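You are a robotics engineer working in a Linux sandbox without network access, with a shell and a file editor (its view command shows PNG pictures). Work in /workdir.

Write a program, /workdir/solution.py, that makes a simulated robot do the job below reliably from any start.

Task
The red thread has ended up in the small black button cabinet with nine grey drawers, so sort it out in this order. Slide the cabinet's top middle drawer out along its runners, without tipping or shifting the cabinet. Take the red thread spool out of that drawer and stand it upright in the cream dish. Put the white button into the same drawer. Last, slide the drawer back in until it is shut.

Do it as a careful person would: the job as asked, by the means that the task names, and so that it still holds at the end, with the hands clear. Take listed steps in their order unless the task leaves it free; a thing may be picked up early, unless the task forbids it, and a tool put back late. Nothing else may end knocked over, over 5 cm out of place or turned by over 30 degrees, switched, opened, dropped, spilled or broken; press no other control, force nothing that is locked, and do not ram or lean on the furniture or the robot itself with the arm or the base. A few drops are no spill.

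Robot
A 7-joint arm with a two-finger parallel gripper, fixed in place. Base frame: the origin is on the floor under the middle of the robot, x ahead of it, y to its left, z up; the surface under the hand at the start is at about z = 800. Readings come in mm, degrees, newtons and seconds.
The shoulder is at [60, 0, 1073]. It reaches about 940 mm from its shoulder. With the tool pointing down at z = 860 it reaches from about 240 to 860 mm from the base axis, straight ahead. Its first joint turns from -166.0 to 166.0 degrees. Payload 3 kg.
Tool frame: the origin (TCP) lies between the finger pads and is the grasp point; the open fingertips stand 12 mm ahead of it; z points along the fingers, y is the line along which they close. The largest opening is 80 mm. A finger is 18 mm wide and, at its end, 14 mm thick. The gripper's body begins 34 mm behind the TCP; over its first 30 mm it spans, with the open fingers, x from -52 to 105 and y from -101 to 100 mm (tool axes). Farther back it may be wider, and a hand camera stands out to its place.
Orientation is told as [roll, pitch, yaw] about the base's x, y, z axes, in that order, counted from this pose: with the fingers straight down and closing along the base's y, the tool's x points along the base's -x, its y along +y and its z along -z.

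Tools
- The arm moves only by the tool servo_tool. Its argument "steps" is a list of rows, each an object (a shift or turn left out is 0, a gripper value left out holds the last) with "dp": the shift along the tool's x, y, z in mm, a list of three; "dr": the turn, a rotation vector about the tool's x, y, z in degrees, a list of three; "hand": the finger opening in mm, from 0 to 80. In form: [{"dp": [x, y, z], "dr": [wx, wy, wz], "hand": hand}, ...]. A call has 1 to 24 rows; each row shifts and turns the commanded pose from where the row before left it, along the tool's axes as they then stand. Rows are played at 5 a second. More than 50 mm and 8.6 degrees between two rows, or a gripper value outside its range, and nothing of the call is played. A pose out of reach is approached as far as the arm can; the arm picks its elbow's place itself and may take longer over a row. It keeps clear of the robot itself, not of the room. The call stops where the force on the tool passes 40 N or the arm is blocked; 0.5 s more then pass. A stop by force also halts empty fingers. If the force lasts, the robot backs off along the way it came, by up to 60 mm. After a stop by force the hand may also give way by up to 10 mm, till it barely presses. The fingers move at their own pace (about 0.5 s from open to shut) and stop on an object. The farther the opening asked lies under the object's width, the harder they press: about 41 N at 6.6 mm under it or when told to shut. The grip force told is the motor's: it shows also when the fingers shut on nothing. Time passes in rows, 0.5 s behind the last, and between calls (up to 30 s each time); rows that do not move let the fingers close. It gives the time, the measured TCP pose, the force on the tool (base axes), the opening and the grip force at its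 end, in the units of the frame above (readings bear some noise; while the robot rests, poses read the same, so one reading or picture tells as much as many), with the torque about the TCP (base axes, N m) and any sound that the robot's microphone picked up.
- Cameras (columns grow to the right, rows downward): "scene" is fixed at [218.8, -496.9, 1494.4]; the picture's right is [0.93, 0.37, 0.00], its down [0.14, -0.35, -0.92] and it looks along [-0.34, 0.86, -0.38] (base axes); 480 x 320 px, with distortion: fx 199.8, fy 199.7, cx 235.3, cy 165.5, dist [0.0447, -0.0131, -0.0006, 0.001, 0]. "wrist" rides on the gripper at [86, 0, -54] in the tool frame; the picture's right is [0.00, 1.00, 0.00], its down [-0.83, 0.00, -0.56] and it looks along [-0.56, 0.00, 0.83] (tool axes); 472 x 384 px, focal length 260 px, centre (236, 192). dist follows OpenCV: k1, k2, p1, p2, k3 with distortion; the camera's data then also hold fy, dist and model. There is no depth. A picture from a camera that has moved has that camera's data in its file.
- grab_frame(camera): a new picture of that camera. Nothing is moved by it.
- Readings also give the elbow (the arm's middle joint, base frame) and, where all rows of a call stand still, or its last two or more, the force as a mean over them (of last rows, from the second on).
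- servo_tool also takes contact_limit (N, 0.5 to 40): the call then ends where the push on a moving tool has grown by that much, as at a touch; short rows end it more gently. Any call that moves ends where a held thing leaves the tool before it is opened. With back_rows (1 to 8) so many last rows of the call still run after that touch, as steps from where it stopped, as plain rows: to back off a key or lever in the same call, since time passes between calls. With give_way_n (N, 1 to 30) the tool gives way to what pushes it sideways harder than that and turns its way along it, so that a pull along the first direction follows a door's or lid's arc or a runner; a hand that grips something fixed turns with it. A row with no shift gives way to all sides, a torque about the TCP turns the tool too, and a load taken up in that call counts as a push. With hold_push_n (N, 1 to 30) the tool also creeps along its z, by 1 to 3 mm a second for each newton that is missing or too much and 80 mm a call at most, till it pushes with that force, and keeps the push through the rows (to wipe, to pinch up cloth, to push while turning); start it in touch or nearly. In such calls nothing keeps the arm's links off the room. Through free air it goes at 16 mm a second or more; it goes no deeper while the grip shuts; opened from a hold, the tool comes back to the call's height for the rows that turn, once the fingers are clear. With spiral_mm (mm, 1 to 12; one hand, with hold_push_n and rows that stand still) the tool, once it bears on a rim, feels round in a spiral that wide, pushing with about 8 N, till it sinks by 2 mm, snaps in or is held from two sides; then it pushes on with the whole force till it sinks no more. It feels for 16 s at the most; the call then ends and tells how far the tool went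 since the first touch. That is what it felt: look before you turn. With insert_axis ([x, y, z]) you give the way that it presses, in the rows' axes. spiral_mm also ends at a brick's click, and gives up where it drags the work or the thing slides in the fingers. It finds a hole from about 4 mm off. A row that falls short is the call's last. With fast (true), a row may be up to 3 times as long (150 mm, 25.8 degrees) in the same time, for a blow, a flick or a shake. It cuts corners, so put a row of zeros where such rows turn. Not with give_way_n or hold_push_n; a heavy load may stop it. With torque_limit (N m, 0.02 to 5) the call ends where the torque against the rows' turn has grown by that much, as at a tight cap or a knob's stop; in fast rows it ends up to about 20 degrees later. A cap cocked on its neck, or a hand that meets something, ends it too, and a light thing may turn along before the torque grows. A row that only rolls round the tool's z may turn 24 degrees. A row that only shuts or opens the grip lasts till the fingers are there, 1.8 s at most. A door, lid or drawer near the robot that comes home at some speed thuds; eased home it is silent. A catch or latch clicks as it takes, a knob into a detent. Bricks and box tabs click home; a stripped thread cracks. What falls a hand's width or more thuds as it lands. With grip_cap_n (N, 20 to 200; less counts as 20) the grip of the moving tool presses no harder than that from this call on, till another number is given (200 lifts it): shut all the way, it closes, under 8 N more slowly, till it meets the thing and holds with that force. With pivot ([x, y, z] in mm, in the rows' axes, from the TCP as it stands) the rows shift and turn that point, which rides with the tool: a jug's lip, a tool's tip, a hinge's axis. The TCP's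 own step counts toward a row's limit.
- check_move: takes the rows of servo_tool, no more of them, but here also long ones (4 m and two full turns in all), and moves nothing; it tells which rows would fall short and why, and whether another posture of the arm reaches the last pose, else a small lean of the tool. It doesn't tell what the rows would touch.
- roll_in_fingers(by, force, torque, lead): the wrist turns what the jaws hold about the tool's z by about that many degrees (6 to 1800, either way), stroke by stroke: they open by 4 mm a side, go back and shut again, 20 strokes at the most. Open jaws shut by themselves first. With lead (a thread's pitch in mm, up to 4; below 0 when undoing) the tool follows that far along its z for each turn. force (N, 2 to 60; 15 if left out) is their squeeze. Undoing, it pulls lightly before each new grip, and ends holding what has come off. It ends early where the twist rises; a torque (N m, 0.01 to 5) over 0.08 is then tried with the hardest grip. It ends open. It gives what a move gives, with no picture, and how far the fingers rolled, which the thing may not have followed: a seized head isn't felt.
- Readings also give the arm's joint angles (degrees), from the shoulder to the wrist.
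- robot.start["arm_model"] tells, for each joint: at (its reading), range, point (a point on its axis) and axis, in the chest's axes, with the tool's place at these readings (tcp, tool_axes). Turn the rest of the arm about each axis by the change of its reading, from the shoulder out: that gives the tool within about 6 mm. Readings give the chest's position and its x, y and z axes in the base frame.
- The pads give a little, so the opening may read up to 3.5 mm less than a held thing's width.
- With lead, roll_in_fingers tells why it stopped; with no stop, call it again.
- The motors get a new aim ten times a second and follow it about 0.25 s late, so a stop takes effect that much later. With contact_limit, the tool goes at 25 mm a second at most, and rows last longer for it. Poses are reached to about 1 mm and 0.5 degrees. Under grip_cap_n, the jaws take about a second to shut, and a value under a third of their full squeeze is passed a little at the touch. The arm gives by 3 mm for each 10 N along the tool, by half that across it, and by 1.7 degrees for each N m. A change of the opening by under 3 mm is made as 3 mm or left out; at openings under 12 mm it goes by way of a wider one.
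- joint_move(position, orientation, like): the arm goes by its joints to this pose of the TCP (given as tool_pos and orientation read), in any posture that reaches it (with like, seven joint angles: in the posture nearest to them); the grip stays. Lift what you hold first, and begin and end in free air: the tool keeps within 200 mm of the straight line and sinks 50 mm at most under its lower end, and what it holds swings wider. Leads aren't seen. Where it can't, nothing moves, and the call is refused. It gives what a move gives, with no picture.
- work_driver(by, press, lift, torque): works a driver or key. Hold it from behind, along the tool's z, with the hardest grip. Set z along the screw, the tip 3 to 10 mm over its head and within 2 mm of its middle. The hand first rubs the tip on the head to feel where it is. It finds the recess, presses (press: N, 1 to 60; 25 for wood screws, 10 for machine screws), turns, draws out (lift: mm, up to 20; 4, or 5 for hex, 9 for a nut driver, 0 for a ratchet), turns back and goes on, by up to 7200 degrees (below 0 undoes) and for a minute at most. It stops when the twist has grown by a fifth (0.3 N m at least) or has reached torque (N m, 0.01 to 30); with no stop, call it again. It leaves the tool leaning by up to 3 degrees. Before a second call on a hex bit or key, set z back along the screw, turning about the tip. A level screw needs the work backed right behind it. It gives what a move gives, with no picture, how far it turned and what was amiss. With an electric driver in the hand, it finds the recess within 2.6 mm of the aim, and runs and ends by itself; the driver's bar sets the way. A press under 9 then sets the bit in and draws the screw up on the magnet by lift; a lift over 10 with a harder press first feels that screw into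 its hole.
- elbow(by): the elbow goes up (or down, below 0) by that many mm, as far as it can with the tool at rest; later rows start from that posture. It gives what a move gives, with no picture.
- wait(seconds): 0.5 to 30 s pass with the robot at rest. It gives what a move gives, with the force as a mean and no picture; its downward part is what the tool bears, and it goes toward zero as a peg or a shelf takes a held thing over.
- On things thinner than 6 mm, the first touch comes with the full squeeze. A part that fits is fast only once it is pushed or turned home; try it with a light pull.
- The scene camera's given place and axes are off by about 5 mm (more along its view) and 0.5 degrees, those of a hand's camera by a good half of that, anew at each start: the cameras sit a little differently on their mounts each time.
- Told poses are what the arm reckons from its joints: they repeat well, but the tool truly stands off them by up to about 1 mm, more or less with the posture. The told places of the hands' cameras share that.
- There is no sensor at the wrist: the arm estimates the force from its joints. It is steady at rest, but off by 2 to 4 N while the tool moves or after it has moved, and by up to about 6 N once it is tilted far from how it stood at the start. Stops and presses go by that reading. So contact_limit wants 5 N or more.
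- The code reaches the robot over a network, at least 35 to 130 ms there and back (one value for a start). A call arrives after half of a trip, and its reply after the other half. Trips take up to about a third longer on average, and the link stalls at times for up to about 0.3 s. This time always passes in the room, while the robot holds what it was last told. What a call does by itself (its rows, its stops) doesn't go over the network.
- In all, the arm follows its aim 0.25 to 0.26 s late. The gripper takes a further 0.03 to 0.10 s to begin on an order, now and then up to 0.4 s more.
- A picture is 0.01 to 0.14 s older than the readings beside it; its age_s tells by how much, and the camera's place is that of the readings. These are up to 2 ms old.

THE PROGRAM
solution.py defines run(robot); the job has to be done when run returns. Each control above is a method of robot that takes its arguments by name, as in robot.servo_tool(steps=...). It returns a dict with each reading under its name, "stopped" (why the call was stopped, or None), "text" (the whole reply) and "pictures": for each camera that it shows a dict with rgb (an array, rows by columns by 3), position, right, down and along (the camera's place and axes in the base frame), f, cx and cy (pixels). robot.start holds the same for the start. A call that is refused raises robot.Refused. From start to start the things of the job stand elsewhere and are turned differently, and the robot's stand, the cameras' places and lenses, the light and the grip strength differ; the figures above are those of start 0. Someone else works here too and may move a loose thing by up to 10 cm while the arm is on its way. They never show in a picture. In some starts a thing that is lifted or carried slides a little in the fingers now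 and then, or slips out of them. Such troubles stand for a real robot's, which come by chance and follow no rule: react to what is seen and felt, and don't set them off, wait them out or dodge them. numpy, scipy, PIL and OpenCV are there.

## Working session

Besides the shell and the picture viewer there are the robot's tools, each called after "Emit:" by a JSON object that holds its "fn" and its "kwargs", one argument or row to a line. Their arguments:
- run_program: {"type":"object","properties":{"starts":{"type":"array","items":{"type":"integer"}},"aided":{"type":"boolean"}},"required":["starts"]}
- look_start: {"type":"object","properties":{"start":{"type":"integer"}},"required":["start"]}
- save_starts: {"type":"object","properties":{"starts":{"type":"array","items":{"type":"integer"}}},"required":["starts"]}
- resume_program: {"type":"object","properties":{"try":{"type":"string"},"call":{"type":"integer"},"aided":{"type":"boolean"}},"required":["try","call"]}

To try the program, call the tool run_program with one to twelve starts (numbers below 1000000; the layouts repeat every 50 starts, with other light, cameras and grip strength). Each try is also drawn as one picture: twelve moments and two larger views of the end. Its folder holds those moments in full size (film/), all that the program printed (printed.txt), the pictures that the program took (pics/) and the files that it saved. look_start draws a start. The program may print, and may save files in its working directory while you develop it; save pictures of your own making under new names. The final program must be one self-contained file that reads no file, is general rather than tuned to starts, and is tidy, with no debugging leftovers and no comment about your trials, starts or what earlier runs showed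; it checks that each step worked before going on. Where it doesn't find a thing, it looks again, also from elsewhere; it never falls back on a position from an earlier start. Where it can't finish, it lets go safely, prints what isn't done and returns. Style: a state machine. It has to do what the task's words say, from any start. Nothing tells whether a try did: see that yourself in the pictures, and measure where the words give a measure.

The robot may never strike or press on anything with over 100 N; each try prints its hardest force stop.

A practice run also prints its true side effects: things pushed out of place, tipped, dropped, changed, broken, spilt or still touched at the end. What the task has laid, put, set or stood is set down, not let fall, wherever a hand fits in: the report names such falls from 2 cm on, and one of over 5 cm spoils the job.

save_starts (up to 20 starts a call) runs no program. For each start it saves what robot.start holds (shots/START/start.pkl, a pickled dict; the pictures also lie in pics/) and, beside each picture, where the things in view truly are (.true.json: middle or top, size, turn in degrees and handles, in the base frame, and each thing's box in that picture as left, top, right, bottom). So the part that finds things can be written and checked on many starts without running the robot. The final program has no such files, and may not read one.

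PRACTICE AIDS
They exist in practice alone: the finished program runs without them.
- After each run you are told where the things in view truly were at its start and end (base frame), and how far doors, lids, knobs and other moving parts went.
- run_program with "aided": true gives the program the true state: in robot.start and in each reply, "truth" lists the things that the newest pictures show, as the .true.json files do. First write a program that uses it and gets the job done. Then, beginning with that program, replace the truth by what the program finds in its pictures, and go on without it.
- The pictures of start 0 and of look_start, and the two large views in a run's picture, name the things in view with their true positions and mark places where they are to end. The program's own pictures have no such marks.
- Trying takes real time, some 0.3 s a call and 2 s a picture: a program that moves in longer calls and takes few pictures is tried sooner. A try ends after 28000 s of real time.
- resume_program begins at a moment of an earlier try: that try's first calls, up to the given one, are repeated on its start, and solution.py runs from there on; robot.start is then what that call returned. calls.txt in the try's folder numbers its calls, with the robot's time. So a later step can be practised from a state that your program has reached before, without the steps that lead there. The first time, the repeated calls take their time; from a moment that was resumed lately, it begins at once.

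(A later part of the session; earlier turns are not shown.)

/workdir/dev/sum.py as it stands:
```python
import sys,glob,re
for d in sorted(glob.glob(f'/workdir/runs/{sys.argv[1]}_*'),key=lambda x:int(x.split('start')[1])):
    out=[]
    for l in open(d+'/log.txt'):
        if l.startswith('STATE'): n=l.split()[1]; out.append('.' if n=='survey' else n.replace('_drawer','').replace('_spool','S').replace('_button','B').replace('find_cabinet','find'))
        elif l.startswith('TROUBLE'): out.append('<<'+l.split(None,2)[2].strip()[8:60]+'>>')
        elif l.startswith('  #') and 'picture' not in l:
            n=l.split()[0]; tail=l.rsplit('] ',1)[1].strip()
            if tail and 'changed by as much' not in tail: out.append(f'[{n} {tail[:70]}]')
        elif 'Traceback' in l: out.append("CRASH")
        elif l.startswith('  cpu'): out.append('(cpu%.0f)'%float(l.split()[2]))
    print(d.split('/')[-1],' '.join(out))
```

Emit:
{"fn": "run_program", "kwargs": {
  "starts": [176,177,178,179,180,181,182,183,184,185,186,187]
}}

```text
start 176: the program ran to its end; ended at 137 s after 102 calls; force stops 0; side effects: none; picture: runs/042_start176/film.png
truly, at the start (base frame, mm): top centre drawer of the button cabinet middle [330.0, 768.0, 987.0], slid to 0.0 (shut 0.0, open 115.0); button dish top [431.0, 564.0, 806.0], turned 99.0 degrees; button middle [397.0, 450.0, 802.0], turned 93.0 degrees; top centre drawer of the button cabinet top [330.0, 752.0, 965.0], turned -90.0 degrees
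truly, at the end (base frame, mm): top centre drawer of the button cabinet middle [328.0, 769.0, 987.0], slid to 0.0 (shut 0.0, open 115.0); thread spool middle [428.0, 552.0, 828.0], turned -112.0 degrees; button dish top [431.0, 564.0, 806.0], turned 99.0 degrees; top right drawer of the button cabinet middle [427.0, 768.0, 987.0], slid to 0.0 (shut 0.0, open 115.0); top left drawer of the button cabinet middle [230.0, 771.0, 987.0], slid to 0.0 (shut 0.0, open 115.0); middle centre drawer of the button cabinet middle [328.0, 769.0, 908.0], slid to 0.0 (shut 0.0, open 115.0); button cabinet middle [329.0, 776.0, 920.0], turned -91.0 degrees; button dish middle [431.0, 564.0, 813.0], turned 99.0 degrees; middle right drawer of the button cabinet middle [427.0, 768.0, 908.0], slid to 0.0 (shut 0.0, open 115.0); middle left drawer of the button cabinet middle [230.0, 771.0, 908.0], slid to 0.0 (shut 0.0, open 115.0); bottom centre drawer of the button cabinet middle [328.0, 769.0, 830.0], slid to 0.0 (shut 0.0, open 115.0); button middle [550.0, 470.0, 802.0], turned -90.0 degrees; bottom right drawer of the button cabinet middle [427.0, 768.0, 830.0], slid to 0.0 (shut 0.0, open 115.0); bottom left drawer of the button cabinet middle [230.0, 771.0, 830.0], slid to 0.0 (shut 0.0, open 115.0)
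truly, parts that move: top centre drawer of the button cabinet slides from 0 (shut) to 115 (open) mm: 0 at the start, 0 to 109.6 on the way, 0 at the end; top left drawer of the button cabinet slides from 0 (shut) to 115 (open) mm: 0 at the start, 0 to 0 on the way, 0 at the end; top right drawer of the button cabinet slides from 0 (shut) to 115 (open) mm: 0 at the start, 0 to 0 on the way, 0 at the end; middle centre drawer of the button cabinet slides from 0 (shut) to 115 (open) mm: 0 at the start, 0 to 0 on the way, 0 at the end; middle left drawer of the button cabinet slides from 0 (shut) to 115 (open) mm: 0 at the start, 0 to 0 on the way, 0 at the end; middle right drawer of the button cabinet slides from 0 (shut) to 115 (open) mm: 0 at the start, 0 to 0 on the way, 0 at the end; bottom centre drawer of the button cabinet slides from 0 (shut) to 115 (open) mm: 0 at the start, 0 to 0 on the way, 0 at the end; bottom left drawer of the button cabinet slides from 0 (shut) to 115 (open) mm: 0 at the start, 0 to 0 on the way, 0 at the end
Done: the spool stands in the dish, the white button is in the drawer, and the drawer is shut.

start 177: the program ran to its end; ended at 146 s after 103 calls; force stops 0; side effects: none; picture: runs/042_start177/film.png
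truly, at the start (base frame, mm): top centre drawer of the button cabinet middle [230.0, 768.0, 987.0], slid to 0.0 (shut 0.0, open 115.0); button dish top [227.0, 467.0, 806.0], turned -7.0 degrees; button middle [187.0, 667.0, 802.0], turned 109.0 degrees
truly, at the end (base frame, mm): top centre drawer of the button cabinet middle [230.0, 770.0, 987.0], slid to 0.0 (shut 0.0, open 115.0); thread spool middle [225.0, 467.0, 828.0], turned -108.0 degrees; button dish top [227.0, 467.0, 806.0], turned -7.0 degrees; top left drawer of the button cabinet middle [131.0, 771.0, 987.0], slid to 0.0 (shut 0.0, open 115.0); top right drawer of the button cabinet middle [328.0, 769.0, 987.0], slid to 0.0 (shut 0.0, open 115.0); button dish middle [227.0, 467.0, 813.0], turned -7.0 degrees; middle centre drawer of the button cabinet middle [230.0, 770.0, 908.0], slid to 0.0 (shut 0.0, open 115.0); button cabinet middle [230.0, 777.0, 920.0], turned -91.0 degrees; middle left drawer of the button cabinet middle [131.0, 771.0, 908.0], slid to 0.0 (shut 0.0, open 115.0); middle right drawer of the button cabinet middle [328.0, 769.0, 908.0], slid to 0.0 (shut 0.0, open 115.0); bottom centre drawer of the button cabinet middle [230.0, 770.0, 830.0], slid to 0.0 (shut 0.0, open 115.0); button middle [450.0, 470.0, 802.0], turned -90.0 degrees; bottom left drawer of the button cabinet middle [131.0, 771.0, 830.0], slid to 0.0 (shut 0.0, open 115.0); bottom right drawer of the button cabinet middle [328.0, 769.0, 830.0], slid to 0.0 (shut 0.0, open 115.0)
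truly, parts that move: top centre drawer of the button cabinet slides from 0 (shut) to 115 (open) mm: 0 at the start, 0 to 110.2 on the way, 0 at the end; top left drawer of the button cabinet slides from 0 (shut) to 115 (open) mm: 0 at the start, 0 to 0 on the way, 0 at the end; top right drawer of the button cabinet slides from 0 (shut) to 115 (open) mm: 0 at the start, 0 to 0 on the way, 0 at the end; middle centre drawer of the button cabinet slides from 0 (shut) to 115 (open) mm: 0 at the start, 0 to 0 on the way, 0 at the end; middle left drawer of the button cabinet slides from 0 (shut) to 115 (open) mm: 0 at the start, 0 to 0 on the way, 0 at the end; middle right drawer of the button cabinet slides from 0 (shut) to 115 (open) mm: 0 at the start, 0 to 0 on the way, 0 at the end; bottom centre drawer of the button cabinet slides from 0 (shut) to 115 (open) mm: 0 at the start, 0 to 0 on the way, 0 at the end; bottom left drawer of the button cabinet slides from 0 (shut) to 115 (open) mm: 0 at the start, 0 to 0 on the way, 0 at the end
Done: the spool stands in the dish, the white button is in the drawer, and the drawer is shut.

start 178: the program ran to its end; ended at 185 s after 135 calls; force stops 0; side effects: none; picture: runs/042_start178/film.png
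truly, at the start (base frame, mm): top centre drawer of the button cabinet middle [230.0, 768.0, 987.0], slid to 0.0 (shut 0.0, open 115.0); thread spool middle [230.0, 745.0, 988.0], turned -90.0 degrees; button dish top [203.0, 526.0, 806.0], turned 140.0 degrees; button middle [234.0, 642.0, 802.0], turned 91.0 degrees; top right drawer of the button cabinet middle [329.0, 768.0, 987.0], slid to 0.0 (shut 0.0, open 115.0); top left drawer of the button cabinet middle [131.0, 768.0, 987.0], slid to 0.0 (shut 0.0, open 115.0)
truly, at the end (base frame, mm): top centre drawer of the button cabinet middle [230.0, 770.0, 987.0], slid to 0.0 (shut 0.0, open 115.0); thread spool middle [203.0, 527.0, 828.0], turned -94.0 degrees; button dish top [203.0, 526.0, 806.0], turned 140.0 degrees; top right drawer of the button cabinet middle [329.0, 767.0, 987.0], slid to 0.0 (shut 0.0, open 115.0); top left drawer of the button cabinet middle [131.0, 772.0, 987.0], slid to 0.0 (shut 0.0, open 115.0); button dish middle [203.0, 526.0, 813.0], turned 140.0 degrees; middle centre drawer of the button cabinet middle [230.0, 770.0, 908.0], slid to 0.0 (shut 0.0, open 115.0); button cabinet middle [230.0, 776.0, 920.0], turned -92.0 degrees; middle right drawer of the button cabinet middle [329.0, 767.0, 908.0], slid to 0.0 (shut 0.0, open 115.0); middle left drawer of the button cabinet middle [131.0, 772.0, 908.0], slid to 0.0 (shut 0.0, open 115.0); bottom centre drawer of the button cabinet middle [230.0, 770.0, 830.0], slid to 0.0 (shut 0.0, open 115.0); button middle [450.0, 470.0, 802.0], turned -90.0 degrees; bottom right drawer of the button cabinet middle [329.0, 767.0, 830.0], slid to 0.0 (shut 0.0, open 115.0); bottom left drawer of the button cabinet middle [131.0, 772.0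, 830.0], slid to 0.0 (shut 0.0, open 115.0)
truly, parts that move: top centre drawer of the button cabinet slides from 0 (shut) to 115 (open) mm: 0 at the start, 0 to 109.7 on the way, 0 at the end; top right drawer of the button cabinet slides from 0 (shut) to 115 (open) mm: 0 at the start, 0 to 0 on the way, 0 at the end; top left drawer of the button cabinet slides from 0 (shut) to 115 (open) mm: 0 at the start, 0 to 0 on the way, 0 at the end; middle centre drawer of the button cabinet slides from 0 (shut) to 115 (open) mm: 0 at the start, 0 to 0 on the way, 0 at the end; middle left drawer of the button cabinet slides from 0 (shut) to 115 (open) mm: 0 at the start, 0 to 0 on the way, 0 at the end; middle right drawer of the button cabinet slides from 0 (shut) to 115 (open) mm: 0 at the start, 0 to 0 on the way, 0 at the end; bottom centre drawer of the button cabinet slides from 0 (shut) to 115 (open) mm: 0 at the start, 0 to 0 on the way, 0 at the end; bottom left drawer of the button cabinet slides from 0 (shut) to 115 (open) mm: 0 at the start, 0 to 0 on the way, 0 at the end
Done: the spool stands in the dish, the white button is in the drawer, and the drawer is shut.

start 179: the program ran to its end; ended at 161 s after 115 calls; force stops 0; side effects: none; picture: runs/042_start179/film.png
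truly, at the start (base frame, mm): top centre drawer of the button cabinet middle [280.0, 718.0, 987.0], slid to 0.0 (shut 0.0, open 115.0); button dish top [278.0, 534.0, 806.0], turned -66.0 degrees; button middle [379.0, 456.0, 802.0], turned 115.0 degrees; top left drawer of the button cabinet middle [181.0, 718.0, 987.0], slid to 0.0 (shut 0.0, open 115.0)
truly, at the end (base frame, mm): top centre drawer of the button cabinet middle [279.0, 723.0, 987.0], slid to 0.1 (shut 0.0, open 115.0); thread spool middle [278.0, 522.0, 828.0], turned -118.0 degrees; button dish top [278.0, 534.0, 806.0], turned -66.0 degrees; top right drawer of the button cabinet middle [378.0, 722.0, 987.0], slid to 0.0 (shut 0.0, open 115.0); top left drawer of the button cabinet middle [181.0, 724.0, 987.0], slid to 0.0 (shut 0.0, open 115.0); button middle [280.0, 752.0, 968.0], turned -91.0 degrees; button dish middle [278.0, 534.0, 813.0], turned -66.0 degrees; middle centre drawer of the button cabinet middle [279.0, 723.0, 908.0], slid to 0.0 (shut 0.0, open 115.0); button cabinet middle [280.0, 730.0, 920.0], turned -91.0 degrees; middle right drawer of the button cabinet middle [378.0, 722.0, 908.0], slid to 0.0 (shut 0.0, open 115.0); middle left drawer of the button cabinet middle [181.0, 724.0, 908.0], slid to 0.0 (shut 0.0, open 115.0); bottom centre drawer of the button cabinet middle [279.0, 723.0, 830.0], slid to 0.0 (shut 0.0, open 115.0); button middle [500.0, 420.0, 802.0], turned -90.0 degrees; bottom right drawer of the button cabinet middle [378.0, 722.0, 830.0], slid to 0.0 (shut 0.0, open 115.0); bottom left drawer of the button cabinet middle [181.0, 724.0, 830.0], slid to 0.0 (shut 0.0, open 115.0)
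truly, parts that move: top centre drawer of the button cabinet slides from 0 (shut) to 115 (open) mm: 0 at the start, 0 to 111.9 on the way, 0.1 at the end; top left drawer of the button cabinet slides from 0 (shut) to 115 (open) mm: 0 at the start, 0 to 0 on the way, 0 at the end; top right drawer of the button cabinet slides from 0 (shut) to 115 (open) mm: 0 at the start, 0 to 0 on the way, 0 at the end; middle centre drawer of the button cabinet slides from 0 (shut) to 115 (open) mm: 0 at the start, 0 to 0 on the way, 0 at the end; middle right drawer of the button cabinet slides from 0 (shut) to 115 (open) mm: 0 at the start, 0 to 0 on the way, 0 at the end; middle left drawer of the button cabinet slides from 0 (shut) to 115 (open) mm: 0 at the start, 0 to 0 on the way, 0 at the end; bottom centre drawer of the button cabinet slides from 0 (shut) to 115 (open) mm: 0 at the start, 0 to 0 on the way, 0 at the end; bottom right drawer of the button cabinet slides from 0 (shut) to 115 (open) mm: 0 at the start, 0 to 0 on the way, 0 at the end
Done: the spool stands in the dish, the white button is in the drawer, and the drawer is shut.

start 180: the program ran to its end; ended at 143 s after 106 calls; force stops 0; side effects: none; picture: runs/042_start180/film.png
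truly, at the start (base frame, mm): top centre drawer of the button cabinet middle [230.0, 718.0, 987.0], slid to 0.0 (shut 0.0, open 115.0); button dish top [237.0, 434.0, 806.0], turned 19.0 degrees
truly, at the end (base frame, mm): top centre drawer of the button cabinet middle [229.0, 719.0, 987.0], slid to 0.1 (shut 0.0, open 115.0); thread spool middle [237.0, 431.0, 828.0], turned -108.0 degrees; button dish top [237.0, 434.0, 806.0], turned 19.0 degrees; top right drawer of the button cabinet middle [328.0, 719.0, 987.0], slid to 0.0 (shut 0.0, open 115.0); top left drawer of the button cabinet middle [131.0, 720.0, 987.0], slid to 0.0 (shut 0.0, open 115.0); button dish middle [237.0, 434.0, 813.0], turned 19.0 degrees; middle centre drawer of the button cabinet middle [229.0, 719.0, 908.0], slid to 0.0 (shut 0.0, open 115.0); button cabinet middle [229.0, 726.0, 920.0], turned -90.0 degrees; middle right drawer of the button cabinet middle [328.0, 719.0, 908.0], slid to 0.0 (shut 0.0, open 115.0); middle left drawer of the button cabinet middle [131.0, 720.0, 908.0], slid to 0.0 (shut 0.0, open 115.0); bottom centre drawer of the button cabinet middle [229.0, 719.0, 830.0], slid to 0.0 (shut 0.0, open 115.0); button middle [450.0, 420.0, 802.0], turned -90.0 degrees; bottom right drawer of the button cabinet middle [328.0, 719.0, 830.0], slid to 0.0 (shut 0.0, open 115.0); bottom left drawer of the button cabinet middle [131.0, 720.0, 830.0], slid to 0.0 (shut 0.0, open 115.0)
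truly, parts that move: top centre drawer of the button cabinet slides from 0 (shut) to 115 (open) mm: 0 at the start, 0 to 111.2 on the way, 0.1 at the end; top left drawer of the button cabinet slides from 0 (shut) to 115 (open) mm: 0 at the start, 0 to 0 on the way, 0 at the end; top right drawer of the button cabinet slides from 0 (shut) to 115 (open) mm: 0 at the start, 0 to 0 on the way, 0 at the end; middle centre drawer of the button cabinet slides from 0 (shut) to 115 (open) mm: 0 at the start, 0 to 0 on the way, 0 at the end; middle left drawer of the button cabinet slides from 0 (shut) to 115 (open) mm: 0 at the start, 0 to 0 on the way, 0 at the end; middle right drawer of the button cabinet slides from 0 (shut) to 115 (open) mm: 0 at the start, 0 to 0 on the way, 0 at the end; bottom centre drawer of the button cabinet slides from 0 (shut) to 115 (open) mm: 0 at the start, 0 to 0 on the way, 0 at the end; bottom left drawer of the button cabinet slides from 0 (shut) to 115 (open) mm: 0 at the start, 0 to 0 on the way, 0 at the end
Done: the spool stands in the dish, the white button is in the drawer, and the drawer is shut.

start 181: the program ran to its end; ended at 157 s after 117 calls; force stops 0; side effects: none; picture: runs/042_start181/film.png
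truly, at the start (base frame, mm): top centre drawer of the button cabinet middle [230.0, 718.0, 987.0], slid to 0.0 (shut 0.0, open 115.0); thread spool middle [230.0, 695.0, 988.0], turned -90.0 degrees; button dish top [213.0, 427.0, 806.0], turned -96.0 degrees; button middle [274.0, 564.0, 802.0], turned 76.0 degrees; top left drawer of the button cabinet middle [131.0, 718.0, 987.0], slid to 0.0 (shut 0.0, open 115.0); top right drawer of the button cabinet middle [329.0, 718.0, 987.0], slid to 0.0 (shut 0.0, open 115.0)
truly, at the end (base frame, mm): top centre drawer of the button cabinet middle [230.0, 721.0, 987.0], slid to 0.0 (shut 0.0, open 115.0); thread spool middle [213.0, 428.0, 828.0], turned -119.0 degrees; button dish top [213.0, 427.0, 806.0], turned -96.0 degrees; top right drawer of the button cabinet middle [329.0, 721.0, 987.0], slid to 0.0 (shut 0.0, open 115.0); top left drawer of the button cabinet middle [131.0, 721.0, 987.0], slid to 0.0 (shut 0.0, open 115.0); button middle [230.0, 751.0, 968.0], turned -90.0 degrees; button dish middle [213.0, 427.0, 813.0], turned -96.0 degrees; middle centre drawer of the button cabinet middle [230.0, 721.0, 908.0], slid to 0.0 (shut 0.0, open 115.0); button cabinet middle [230.0, 728.0, 920.0], turned -90.0 degrees; middle right drawer of the button cabinet middle [329.0, 721.0, 908.0], slid to 0.0 (shut 0.0, open 115.0); middle left drawer of the button cabinet middle [131.0, 721.0, 908.0], slid to 0.0 (shut 0.0, open 115.0); bottom centre drawer of the button cabinet middle [230.0, 721.0, 830.0], slid to 0.0 (shut 0.0, open 115.0); button middle [450.0, 420.0, 802.0], turned -90.0 degrees; bottom right drawer of the button cabinet middle [329.0, 721.0, 830.0], slid to 0.0 (shut 0.0, open 115.0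); bottom left drawer of the button cabinet middle [131.0, 721.0, 830.0], slid to 0.0 (shut 0.0, open 115.0)
truly, parts that move: top centre drawer of the button cabinet slides from 0 (shut) to 115 (open) mm: 0 at the start, 0 to 110.1 on the way, 0 at the end; top left drawer of the button cabinet slides from 0 (shut) to 115 (open) mm: 0 at the start, 0 to 0 on the way, 0 at the end; top right drawer of the button cabinet slides from 0 (shut) to 115 (open) mm: 0 at the start, 0 to 0 on the way, 0 at the end; middle centre drawer of the button cabinet slides from 0 (shut) to 115 (open) mm: 0 at the start, 0 to 0 on the way, 0 at the end; middle right drawer of the button cabinet slides from 0 (shut) to 115 (open) mm: 0 at the start, 0 to 0 on the way, 0 at the end; middle left drawer of the button cabinet slides from 0 (shut) to 115 (open) mm: 0 at the start, 0 to 0 on the way, 0 at the end; bottom centre drawer of the button cabinet slides from 0 (shut) to 115 (open) mm: 0 at the start, 0 to 0 on the way, 0 at the end; bottom right drawer of the button cabinet slides from 0 (shut) to 115 (open) mm: 0 at the start, 0 to 0 on the way, 0 at the end
Done: the spool stands in the dish, the white button is in the drawer, and the drawer is shut.

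start 182: the program ran to its end; ended at 143 s after 102 calls; force stops 0; side effects: none; picture: runs/042_start182/film.png
truly, at the start (base frame, mm): top centre drawer of the button cabinet middle [330.0, 668.0, 987.0], slid to 0.0 (shut 0.0, open 115.0); button dish top [360.0, 453.0, 806.0], turned -101.0 degrees; button middle [282.0, 470.0, 802.0], turned -144.0 degrees
truly, at the end (base frame, mm): top centre drawer of the button cabinet middle [330.0, 670.0, 987.0], slid to 0.0 (shut 0.0, open 115.0); thread spool middle [360.0, 451.0, 828.0], turned -143.0 degrees; button dish top [360.0, 453.0, 806.0], turned -101.0 degrees; top right drawer of the button cabinet middle [429.0, 670.0, 987.0], slid to 0.0 (shut 0.0, open 115.0); top left drawer of the button cabinet middle [231.0, 669.0, 987.0], slid to 0.0 (shut 0.0, open 115.0); button dish middle [360.0, 453.0, 813.0], turned -101.0 degrees; middle centre drawer of the button cabinet middle [330.0, 670.0, 908.0], slid to 0.0 (shut 0.0, open 115.0); button cabinet middle [330.0, 676.0, 920.0], turned -90.0 degrees; middle right drawer of the button cabinet middle [429.0, 670.0, 908.0], slid to 0.0 (shut 0.0, open 115.0); middle left drawer of the button cabinet middle [231.0, 669.0, 908.0], slid to 0.0 (shut 0.0, open 115.0); bottom centre drawer of the button cabinet middle [330.0, 670.0, 830.0], slid to 0.0 (shut 0.0, open 115.0); button middle [550.0, 370.0, 802.0], turned -90.0 degrees; bottom right drawer of the button cabinet middle [429.0, 670.0, 830.0], slid to 0.0 (shut 0.0, open 115.0); bottom left drawer of the button cabinet middle [231.0, 669.0, 830.0], slid to 0.0 (shut 0.0, open 115.0)
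truly, parts that move: top centre drawer of the button cabinet slides from 0 (shut) to 115 (open) mm: 0 at the start, 0 to 110.6 on the way, 0 at the end; top right drawer of the button cabinet slides from 0 (shut) to 115 (open) mm: 0 at the start, 0 to 0 on the way, 0 at the end; top left drawer of the button cabinet slides from 0 (shut) to 115 (open) mm: 0 at the start, 0 to 0 on the way, 0 at the end; middle centre drawer of the button cabinet slides from 0 (shut) to 115 (open) mm: 0 at the start, 0 to 0 on the way, 0 at the end; middle right drawer of the button cabinet slides from 0 (shut) to 115 (open) mm: 0 at the start, 0 to 0 on the way, 0 at the end; middle left drawer of the button cabinet slides from 0 (shut) to 115 (open) mm: 0 at the start, 0 to 0 on the way, 0 at the end; bottom centre drawer of the button cabinet slides from 0 (shut) to 115 (open) mm: 0 at the start, 0 to 0 on the way, 0 at the end; bottom right drawer of the button cabinet slides from 0 (shut) to 115 (open) mm: 0 at the start, 0 to 0 on the way, 0 at the end
Done: the spool stands in the dish, the white button is in the drawer, and the drawer is shut.

start 183: the program ran to its end; ended at 125 s after 83 calls; force stops 0; side effects: none; picture: runs/042_start183/film.png
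truly, at the start (base frame, mm): top centre drawer of the button cabinet middle [230.0, 768.0, 987.0], slid to 0.0 (shut 0.0, open 115.0); button dish top [302.0, 501.0, 806.0], turned -51.0 degrees; button middle [192.0, 553.0, 802.0], turned 111.0 degrees; top left drawer of the button cabinet middle [131.0, 768.0, 987.0], slid to 0.0 (shut 0.0, open 115.0)
truly, at the end (base frame, mm): top centre drawer of the button cabinet middle [232.0, 768.0, 987.0], slid to 0.0 (shut 0.0, open 115.0); thread spool middle [303.0, 501.0, 828.0], turned -105.0 degrees; button dish top [302.0, 501.0, 806.0], turned -51.0 degrees; top centre drawer of the button cabinet top [232.0, 752.0, 965.0], turned -89.0 degrees; top right drawer of the button cabinet middle [330.0, 770.0, 987.0], slid to 0.0 (shut 0.0, open 115.0); top left drawer of the button cabinet middle [133.0, 767.0, 987.0], slid to 0.0 (shut 0.0, open 115.0); button middle [231.0, 799.0, 968.0], turned -89.0 degrees; button dish middle [302.0, 501.0, 813.0], turned -51.0 degrees; middle centre drawer of the button cabinet middle [232.0, 768.0, 908.0], slid to 0.0 (shut 0.0, open 115.0); button cabinet middle [232.0, 775.0, 920.0], turned -89.0 degrees; middle right drawer of the button cabinet middle [330.0, 770.0, 908.0], slid to 0.0 (shut 0.0, open 115.0); middle left drawer of the button cabinet middle [133.0, 767.0, 908.0], slid to 0.0 (shut 0.0, open 115.0); button middle [450.0, 470.0, 802.0], turned -90.0 degrees; bottom centre drawer of the button cabinet middle [232.0, 768.0, 830.0], slid to 0.0 (shut 0.0, open 115.0); bottom right drawer of the button cabinet middle [330.0, 770.0, 830.0], slid to 0.0 (shut 0.0, open 115.0); bottom left drawer of the button cabinet middle [133.0, 767.0, 830.0], slid to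 0.0 (shut 0.0, open 115.0)
truly, parts that move: top centre drawer of the button cabinet slides from 0 (shut) to 115 (open) mm: 0 at the start, 0 to 109.4 on the way, 0 at the end; top left drawer of the button cabinet slides from 0 (shut) to 115 (open) mm: 0 at the start, 0 to 0 on the way, 0 at the end; top right drawer of the button cabinet slides from 0 (shut) to 115 (open) mm: 0 at the start, 0 to 0 on the way, 0 at the end; middle centre drawer of the button cabinet slides from 0 (shut) to 115 (open) mm: 0 at the start, 0 to 0 on the way, 0 at the end; middle right drawer of the button cabinet slides from 0 (shut) to 115 (open) mm: 0 at the start, 0 to 0 on the way, 0 at the end; middle left drawer of the button cabinet slides from 0 (shut) to 115 (open) mm: 0 at the start, 0 to 0 on the way, 0 at the end; bottom centre drawer of the button cabinet slides from 0 (shut) to 115 (open) mm: 0 at the start, 0 to 0 on the way, 0 at the end; bottom right drawer of the button cabinet slides from 0 (shut) to 115 (open) mm: 0 at the start, 0 to 0 on the way, 0 at the end
Done: the spool stands in the dish, the white button is in the drawer, and the drawer is shut.

start 184: the program ran to its end; ended at 156 s after 106 calls; force stops 0; side effects: none; picture: runs/042_start184/film.png
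truly, at the start (base frame, mm): top centre drawer of the button cabinet middle [230.0, 668.0, 987.0], slid to 0.0 (shut 0.0, open 115.0); button dish top [263.0, 493.0, 806.0], turned -49.0 degrees; button middle [140.0, 463.0, 802.0], turned 40.0 degrees; top left drawer of the button cabinet middle [131.0, 668.0, 987.0], slid to 0.0 (shut 0.0, open 115.0)
truly, at the end (base frame, mm): top centre drawer of the button cabinet middle [230.0, 671.0, 987.0], slid to 0.0 (shut 0.0, open 115.0); thread spool middle [256.0, 485.0, 828.0], turned -160.0 degrees; button dish top [263.0, 493.0, 806.0], turned -49.0 degrees; top right drawer of the button cabinet middle [329.0, 671.0, 987.0], slid to 0.0 (shut 0.0, open 115.0); top left drawer of the button cabinet middle [131.0, 671.0, 987.0], slid to 0.0 (shut 0.0, open 115.0); button middle [230.0, 701.0, 968.0], turned -91.0 degrees; button dish middle [263.0, 493.0, 813.0], turned -49.0 degrees; middle centre drawer of the button cabinet middle [230.0, 671.0, 908.0], slid to 0.0 (shut 0.0, open 115.0); button cabinet middle [230.0, 678.0, 920.0], turned -90.0 degrees; middle right drawer of the button cabinet middle [329.0, 671.0, 908.0], slid to 0.0 (shut 0.0, open 115.0); middle left drawer of the button cabinet middle [131.0, 671.0, 908.0], slid to 0.0 (shut 0.0, open 115.0); bottom centre drawer of the button cabinet middle [230.0, 671.0, 830.0], slid to 0.0 (shut 0.0, open 115.0); button middle [450.0, 370.0, 802.0], turned -90.0 degrees; bottom right drawer of the button cabinet middle [329.0, 671.0, 830.0], slid to 0.0 (shut 0.0, open 115.0); bottom left drawer of the button cabinet middle [131.0, 671.0, 830.0], slid to 0.0 (shut 0.0, open 115.0)
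truly, parts that move: top centre drawer of the button cabinet slides from 0 (shut) to 115 (open) mm: 0 at the start, 0 to 110.5 on the way, 0 at the end; top left drawer of the button cabinet slides from 0 (shut) to 115 (open) mm: 0 at the start, 0 to 0 on the way, 0 at the end; top right drawer of the button cabinet slides from 0 (shut) to 115 (open) mm: 0 at the start, 0 to 0 on the way, 0 at the end; middle centre drawer of the button cabinet slides from 0 (shut) to 115 (open) mm: 0 at the start, 0 to 0 on the way, 0 at the end; middle left drawer of the button cabinet slides from 0 (shut) to 115 (open) mm: 0 at the start, 0 to 0 on the way, 0 at the end; middle right drawer of the button cabinet slides from 0 (shut) to 115 (open) mm: 0 at the start, 0 to 0 on the way, 0 at the end; bottom centre drawer of the button cabinet slides from 0 (shut) to 115 (open) mm: 0 at the start, 0 to 0 on the way, 0 at the end; bottom left drawer of the button cabinet slides from 0 (shut) to 115 (open) mm: 0 at the start, 0 to 0 on the way, 0 at the end
Done: the spool stands in the dish, the white button is in the drawer, and the drawer is shut.

start 185: the program ran to its end; ended at 122 s after 95 calls; force stops 0; side effects: red spool tipped; red spool was dropped, not set down; thread spool was let fall 7 cm into its place; picture: runs/042_start185/film.png
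truly, at the start (base frame, mm): top centre drawer of the button cabinet middle [230.0, 668.0, 987.0], slid to 0.0 (shut 0.0, open 115.0); button dish top [271.0, 369.0, 806.0], turned -89.0 degrees; button middle [213.0, 500.0, 802.0], turned -161.0 degrees; top left drawer of the button cabinet middle [131.0, 668.0, 987.0], slid to 0.0 (shut 0.0, open 115.0); top right drawer of the button cabinet middle [329.0, 668.0, 987.0], slid to 0.0 (shut 0.0, open 115.0)
truly, at the end (base frame, mm): top centre drawer of the button cabinet middle [230.0, 559.0, 987.0], slid to 109.9 (shut 0.0, open 115.0); thread spool middle [221.0, 613.0, 980.0], turned 109.0 degrees; button dish top [271.0, 369.0, 806.0], turned -89.0 degrees; button middle [140.0, 432.0, 802.0], turned -156.0 degrees; button middle [230.0, 591.0, 968.0], turned -90.0 degrees; top left drawer of the button cabinet middle [131.0, 669.0, 987.0], slid to 0.0 (shut 0.0, open 115.0); top right drawer of the button cabinet middle [328.0, 669.0, 987.0], slid to 0.0 (shut 0.0, open 115.0); button dish middle [271.0, 369.0, 813.0], turned -89.0 degrees; middle centre drawer of the button cabinet middle [230.0, 669.0, 908.0], slid to 0.0 (shut 0.0, open 115.0); button cabinet middle [230.0, 676.0, 920.0], turned -90.0 degrees; middle left drawer of the button cabinet middle [131.0, 669.0, 908.0], slid to 0.0 (shut 0.0, open 115.0); middle right drawer of the button cabinet middle [328.0, 669.0, 908.0], slid to 0.0 (shut 0.0, open 115.0); bottom centre drawer of the button cabinet middle [230.0, 669.0, 830.0], slid to 0.0 (shut 0.0, open 115.0); button middle [450.0, 370.0, 802.0], turned -90.0 degrees; bottom left drawer of the button cabinet middle [131.0, 669.0, 830.0], slid to 0.0 (shut 0.0, open 115.0);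 bottom right drawer of the button cabinet middle [328.0, 669.0, 830.0], slid to 0.0 (shut 0.0, open 115.0)
truly, parts that move: top centre drawer of the button cabinet slides from 0 (shut) to 115 (open) mm: 0 at the start, 0 to 109.9 on the way, 109.9 at the end; top left drawer of the button cabinet slides from 0 (shut) to 115 (open) mm: 0 at the start, 0 to 0 on the way, 0 at the end; top right drawer of the button cabinet slides from 0 (shut) to 115 (open) mm: 0 at the start, 0 to 0 on the way, 0 at the end; middle centre drawer of the button cabinet slides from 0 (shut) to 115 (open) mm: 0 at the start, 0 to 0 on the way, 0 at the end; middle right drawer of the button cabinet slides from 0 (shut) to 115 (open) mm: 0 at the start, 0 to 0 on the way, 0 at the end; middle left drawer of the button cabinet slides from 0 (shut) to 115 (open) mm: 0 at the start, 0 to 0 on the way, 0 at the end; bottom centre drawer of the button cabinet slides from 0 (shut) to 115 (open) mm: 0 at the start, 0 to 0 on the way, 0 at the end; bottom right drawer of the button cabinet slides from 0 (shut) to 115 (open) mm: 0 at the start, 0 to 0 on the way, 0 at the end
Stopping, as the spool was not found.
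Not done, or not seen to be done: standing the spool in the dish, putting the white button into the drawer, shutting the drawer.

start 186: the program ran to its end; ended at 163 s after 122 calls; force stops 0; side effects: none; picture: runs/042_start186/film.png
truly, at the start (base frame, mm): top centre drawer of the button cabinet middle [280.0, 718.0, 987.0], slid to 0.0 (shut 0.0, open 115.0); button dish top [274.0, 494.0, 806.0], turned 137.0 degrees; button middle [264.0, 588.0, 802.0], turned -19.0 degrees
truly, at the end (base frame, mm): top centre drawer of the button cabinet middle [279.0, 721.0, 987.0], slid to 0.1 (shut 0.0, open 115.0); thread spool middle [271.0, 493.0, 828.0], turned -109.0 degrees; button dish top [274.0, 494.0, 806.0], turned 137.0 degrees; top right drawer of the button cabinet middle [378.0, 720.0, 987.0], slid to 0.0 (shut 0.0, open 115.0); top left drawer of the button cabinet middle [180.0, 722.0, 987.0], slid to 0.0 (shut 0.0, open 115.0); button middle [280.0, 750.0, 968.0], turned -91.0 degrees; button dish middle [274.0, 494.0, 813.0], turned 137.0 degrees; middle centre drawer of the button cabinet middle [279.0, 721.0, 908.0], slid to 0.0 (shut 0.0, open 115.0); button cabinet middle [279.0, 728.0, 920.0], turned -90.0 degrees; middle right drawer of the button cabinet middle [378.0, 720.0, 908.0], slid to 0.0 (shut 0.0, open 115.0); middle left drawer of the button cabinet middle [180.0, 722.0, 908.0], slid to 0.0 (shut 0.0, open 115.0); bottom centre drawer of the button cabinet middle [279.0, 721.0, 830.0], slid to 0.0 (shut 0.0, open 115.0); button middle [500.0, 420.0, 802.0], turned -90.0 degrees; bottom right drawer of the button cabinet middle [378.0, 720.0, 830.0], slid to 0.0 (shut 0.0, open 115.0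); bottom left drawer of the button cabinet middle [180.0, 722.0, 830.0], slid to 0.0 (shut 0.0, open 115.0)
truly, parts that move: top centre drawer of the button cabinet slides from 0 (shut) to 115 (open) mm: 0 at the start, 0 to 111.1 on the way, 0.1 at the end; top left drawer of the button cabinet slides from 0 (shut) to 115 (open) mm: 0 at the start, 0 to 0 on the way, 0 at the end; top right drawer of the button cabinet slides from 0 (shut) to 115 (open) mm: 0 at the start, 0 to 0 on the way, 0 at the end; middle centre drawer of the button cabinet slides from 0 (shut) to 115 (open) mm: 0 at the start, 0 to 0 on the way, 0 at the end; middle left drawer of the button cabinet slides from 0 (shut) to 115 (open) mm: 0 at the start, 0 to 0 on the way, 0 at the end; middle right drawer of the button cabinet slides from 0 (shut) to 115 (open) mm: 0 at the start, 0 to 0 on the way, 0 at the end; bottom centre drawer of the button cabinet slides from 0 (shut) to 115 (open) mm: 0 at the start, 0 to 0 on the way, 0 at the end; bottom left drawer of the button cabinet slides from 0 (shut) to 115 (open) mm: 0 at the start, 0 to 0 on the way, 0 at the end
Done: the spool stands in the dish, the white button is in the drawer, and the drawer is shut.

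start 187: the program ran to its end; ended at 167 s after 122 calls; force stops 0; side effects: none; picture: runs/042_start187/film.png
truly, at the start (base frame, mm): top centre drawer of the button cabinet middle [330.0, 718.0, 987.0], slid to 0.0 (shut 0.0, open 115.0); button dish top [407.0, 486.0, 806.0], turned 39.0 degrees; button middle [219.0, 604.0, 802.0], turned -14.0 degrees; top left drawer of the button cabinet middle [231.0, 718.0, 987.0], slid to 0.0 (shut 0.0, open 115.0)
truly, at the end (base frame, mm): top centre drawer of the button cabinet middle [330.0, 719.0, 987.0], slid to 0.0 (shut 0.0, open 115.0); thread spool middle [406.0, 484.0, 828.0], turned -124.0 degrees; button dish top [407.0, 486.0, 806.0], turned 39.0 degrees; top right drawer of the button cabinet middle [429.0, 718.0, 987.0], slid to 0.0 (shut 0.0, open 115.0); top left drawer of the button cabinet middle [231.0, 720.0, 987.0], slid to 0.0 (shut 0.0, open 115.0); button middle [330.0, 750.0, 968.0], turned -91.0 degrees; button dish middle [407.0, 486.0, 813.0], turned 39.0 degrees; middle centre drawer of the button cabinet middle [330.0, 719.0, 908.0], slid to 0.0 (shut 0.0, open 115.0); button cabinet middle [330.0, 726.0, 920.0], turned -91.0 degrees; middle right drawer of the button cabinet middle [429.0, 718.0, 908.0], slid to 0.0 (shut 0.0, open 115.0); middle left drawer of the button cabinet middle [231.0, 720.0, 908.0], slid to 0.0 (shut 0.0, open 115.0); bottom centre drawer of the button cabinet middle [330.0, 719.0, 830.0], slid to 0.0 (shut 0.0, open 115.0); button middle [550.0, 420.0, 802.0], turned -90.0 degrees; bottom right drawer of the button cabinet middle [429.0, 718.0, 830.0], slid to 0.0 (shut 0.0, open 115.0); bottom left drawer of the button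 cabinet middle [231.0, 720.0, 830.0], slid to 0.0 (shut 0.0, open 115.0)
truly, parts that move: top centre drawer of the button cabinet slides from 0 (shut) to 115 (open) mm: 0 at the start, 0 to 109.1 on the way, 0 at the end; top left drawer of the button cabinet slides from 0 (shut) to 115 (open) mm: 0 at the start, 0 to 0 on the way, 0 at the end; top right drawer of the button cabinet slides from 0 (shut) to 115 (open) mm: 0 at the start, 0 to 0 on the way, 0 at the end; middle centre drawer of the button cabinet slides from 0 (shut) to 115 (open) mm: 0 at the start, 0 to 0 on the way, 0 at the end; middle left drawer of the button cabinet slides from 0 (shut) to 115 (open) mm: 0 at the start, 0 to 0 on the way, 0 at the end; middle right drawer of the button cabinet slides from 0 (shut) to 115 (open) mm: 0 at the start, 0 to 0 on the way, 0 at the end; bottom centre drawer of the button cabinet slides from 0 (shut) to 115 (open) mm: 0 at the start, 0 to 0 on the way, 0 at the end; bottom left drawer of the button cabinet slides from 0 (shut) to 115 (open) mm: 0 at the start, 0 to 0 on the way, 0 at the end
Done: the spool stands in the dish, the white button is in the drawer, and the drawer is shut.
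```

```bash
cd /workdir; python3 dev/sum.py 042 | cut -c1-300; awk '/STATE take_spool/{f=1} f' runs/042_start185/log.txt | head -32 | cut -c1-230; grep SEEN runs/042_start185/log.txt | sed 's/ baskets.*//' | cut -c1-220 | tail -3
```

```text
042_start176 find . pull spread . takeS standS parkS pickS standS . pickB putB . shut .
042_start177 find . pickB parkB . pull spread . takeS standS . pickB putB . shut .
042_start178 find . pickB parkB . pull spread . takeS standS parkS pickS standS . pickB putB . shut . shut .
042_start179 find . pull spread . centreS takeS standS parkS pickS standS . pickB putB . shut [#110 heard: thud] .
042_start180 find . pickB parkB . pull spread . takeS standS . pickB putB . shut .
042_start181 find . pickB parkB . pull spread . centreS takeS standS . pickB putB . shut .
042_start182 find . pull spread . takeS standS parkS pickS (cpu5) standS . pickB putB . shut .
042_start183 find . pull spread . takeS standS . pickB putB . shut .
042_start184 find . pull spread . takeS standS parkS pickS standS (cpu6) . pickB putB . shut .
042_start185 find . pickB parkB . pull spread . takeS [#53 stopped in row 7: the held thing left the tool; the commanded pose is ] <<'the spool did not come out of the drawer')>> . <<'the spool was not found')>> . <<'the spool was not found')>> . <<'the spool was not found')>> . <<'the spool was not
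042_start186 find . pickB parkB . pull spread . takeS standS parkS pickS standS . pickB putB . shut .
042_start187 find . pickB parkB . pull spread . takeS standS parkS pickS standS . pickB putB . shut .
STATE take_spool
  #46 servo 63.9 [228.2, 553.9, 1064.5] [0, 0, 90] F [0.2, 0.4, -0.4] op 35.8 q [54, 6, 20, 112, -2, 62, -16] 
  #47 picture 
  #48 servo 64.8 [230.2, 557.7, 1042.0] [0, 0, 90] F [0.5, 0.8, 1.6] op 35.8 q [54, 8, 20, 113, -3, 59, -14] 
  #49 servo 66.3 [230.1, 557.4, 1020.4] [0, 0, 90] F [-0.4, 1.9, 2.9] op 35.8 q [54, 9, 20, 115, -4, 56, -14] 
  #50 servo 67.2 [230.1, 557.4, 1020.5] [0, 0, 90] F [-0.4, 1.9, 3.0] op 30.9 q [54, 9, 20, 115, -4, 56, -14] 
  #51 servo 68.8 [229.9, 557.6, 1000.6] [0, 0, 90] F [-1.3, 1.1, 2.0] op 30.9 q [54, 11, 20, 116, -5, 54, -14] 
  #52 servo 69.8 [229.9, 557.6, 1000.8] [0, 0, 90] F [-1.2, 1.0, 2.2] op 28.0 q [54, 11, 20, 116, -5, 54, -14] 
  #53 servo 71.8 [230.5, 556.6, 1090.7] [0, 0, 90] F [0.1, 0.1, 0.7] op 0.0 q [53, 5, 21, 109, -2, 66, -15] stopped in row 7: the held thing left the tool; the commanded pose is now the measured one
TROUBLE take_spool Trouble('the spool did not come out of the drawer')
STATE survey
  #54 servo 73.1 [228.9, 410.1, 1150.3] [0, 8, 90] F [-0.9, 1.6, 0.6] op 0.0 q [50, -17, 17, 123, 2, 80, -25] 
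  #55 servo 74.3 [228.9, 410.3, 1150.8] [0, 8, 90] F [-1.0, 1.6, 1.0] op 80.0 q [50, -17, 17, 123, 2, 80, -25] 
  #56 picture 
  #57 servo 76.2 [228.9, 550.4, 1110.7] [0, 0, 90] F [-1.5, 0.6, 1.3] op 80.0 q [51, 4, 22, 108, -2, 69, -16] 
  #58 picture 
  #59 servo 78.4 [120.5, 403.9, 1099.2] [0, 5, 65] F [-0.6, 0.6, 1.0] op 80.0 q [55, -25, 23, 137, 11, 71, 7] 
  #60 picture 
  #61 servo 81.3 [360.0, 406.8, 1100.5] [0, 5, 110] F [-1.3, 1.0, 1.4] op 80.0 q [48, -7, 7, 122, -4, 68, -54] 
  #62 picture 
  #63 servo 84.0 [230.2, 573.9, 1170.4] [0, -10, 90] F [-0.9, 1.8, 0.6] op 80.0 q [55, 0, 18, 106, 3, 64, -19] 
  #64 picture 
TROUBLE survey Trouble('the spool was not found')
STATE survey
  #65 servo 85.9 [229.4, 409.2, 1151.9] [0, 8, 90] F [-0.9, 1.0, 1.6] op 80.0 q [55, -17, 12, 123, 1, 81, -24] 
  #66 picture 
  #67 servo 87.7 [229.4, 550.0, 1108.6] [0, 0, 90] F [-0.6, -0.6, 0.2] op 80.0 q [56, 4, 17, 108, -2, 68, -16] 
  #68 picture 
  #69 servo 90.5 [120.1, 405.0, 1101.2] [0, 5, 66] F [-0.5, -0.2, 0.6] op 80.0 q [58, -24, 20, 137, 10, 71, 7] 
  #70 picture 
  #71 servo 92.7 [360.0, 405.5, 1100.3] [0, 5, 110] F [-1.0, 0.9, -0.6] op 80.0 q [50, -7, 4, 122, -4, 68, -54] 
  #72 picture 
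  SEEN cab [229.4, 593.4, 800.6, 0.1] d 0.0 dish [270.9, 367.8, 807.1] [41.0, -225.7, 6.5] button [212.6, 498.7, 802.6] [-17.0, -94.6, 2.0] spool None
  SEEN cab [229.3, 593.6, 800.8, 0.1] d 0.21 dish [270.9, 367.9, 807.3] [41.0, -225.7, 6.5] button [140.1, 430.4, 802.8] [-89.6, -162.9, 2.0] spool None
  SEEN cab [229.0, 594.3, 800.7, 0.2] d 109.67 dish [271.1, 367.8, 807.2] [41.4, -226.6, 6.5] button [140.1, 430.5, 802.7] [-89.4, -163.6, 2.0] spool [229.4, 555.8, 988.9] [0.0, 0.0, 1.0]
```

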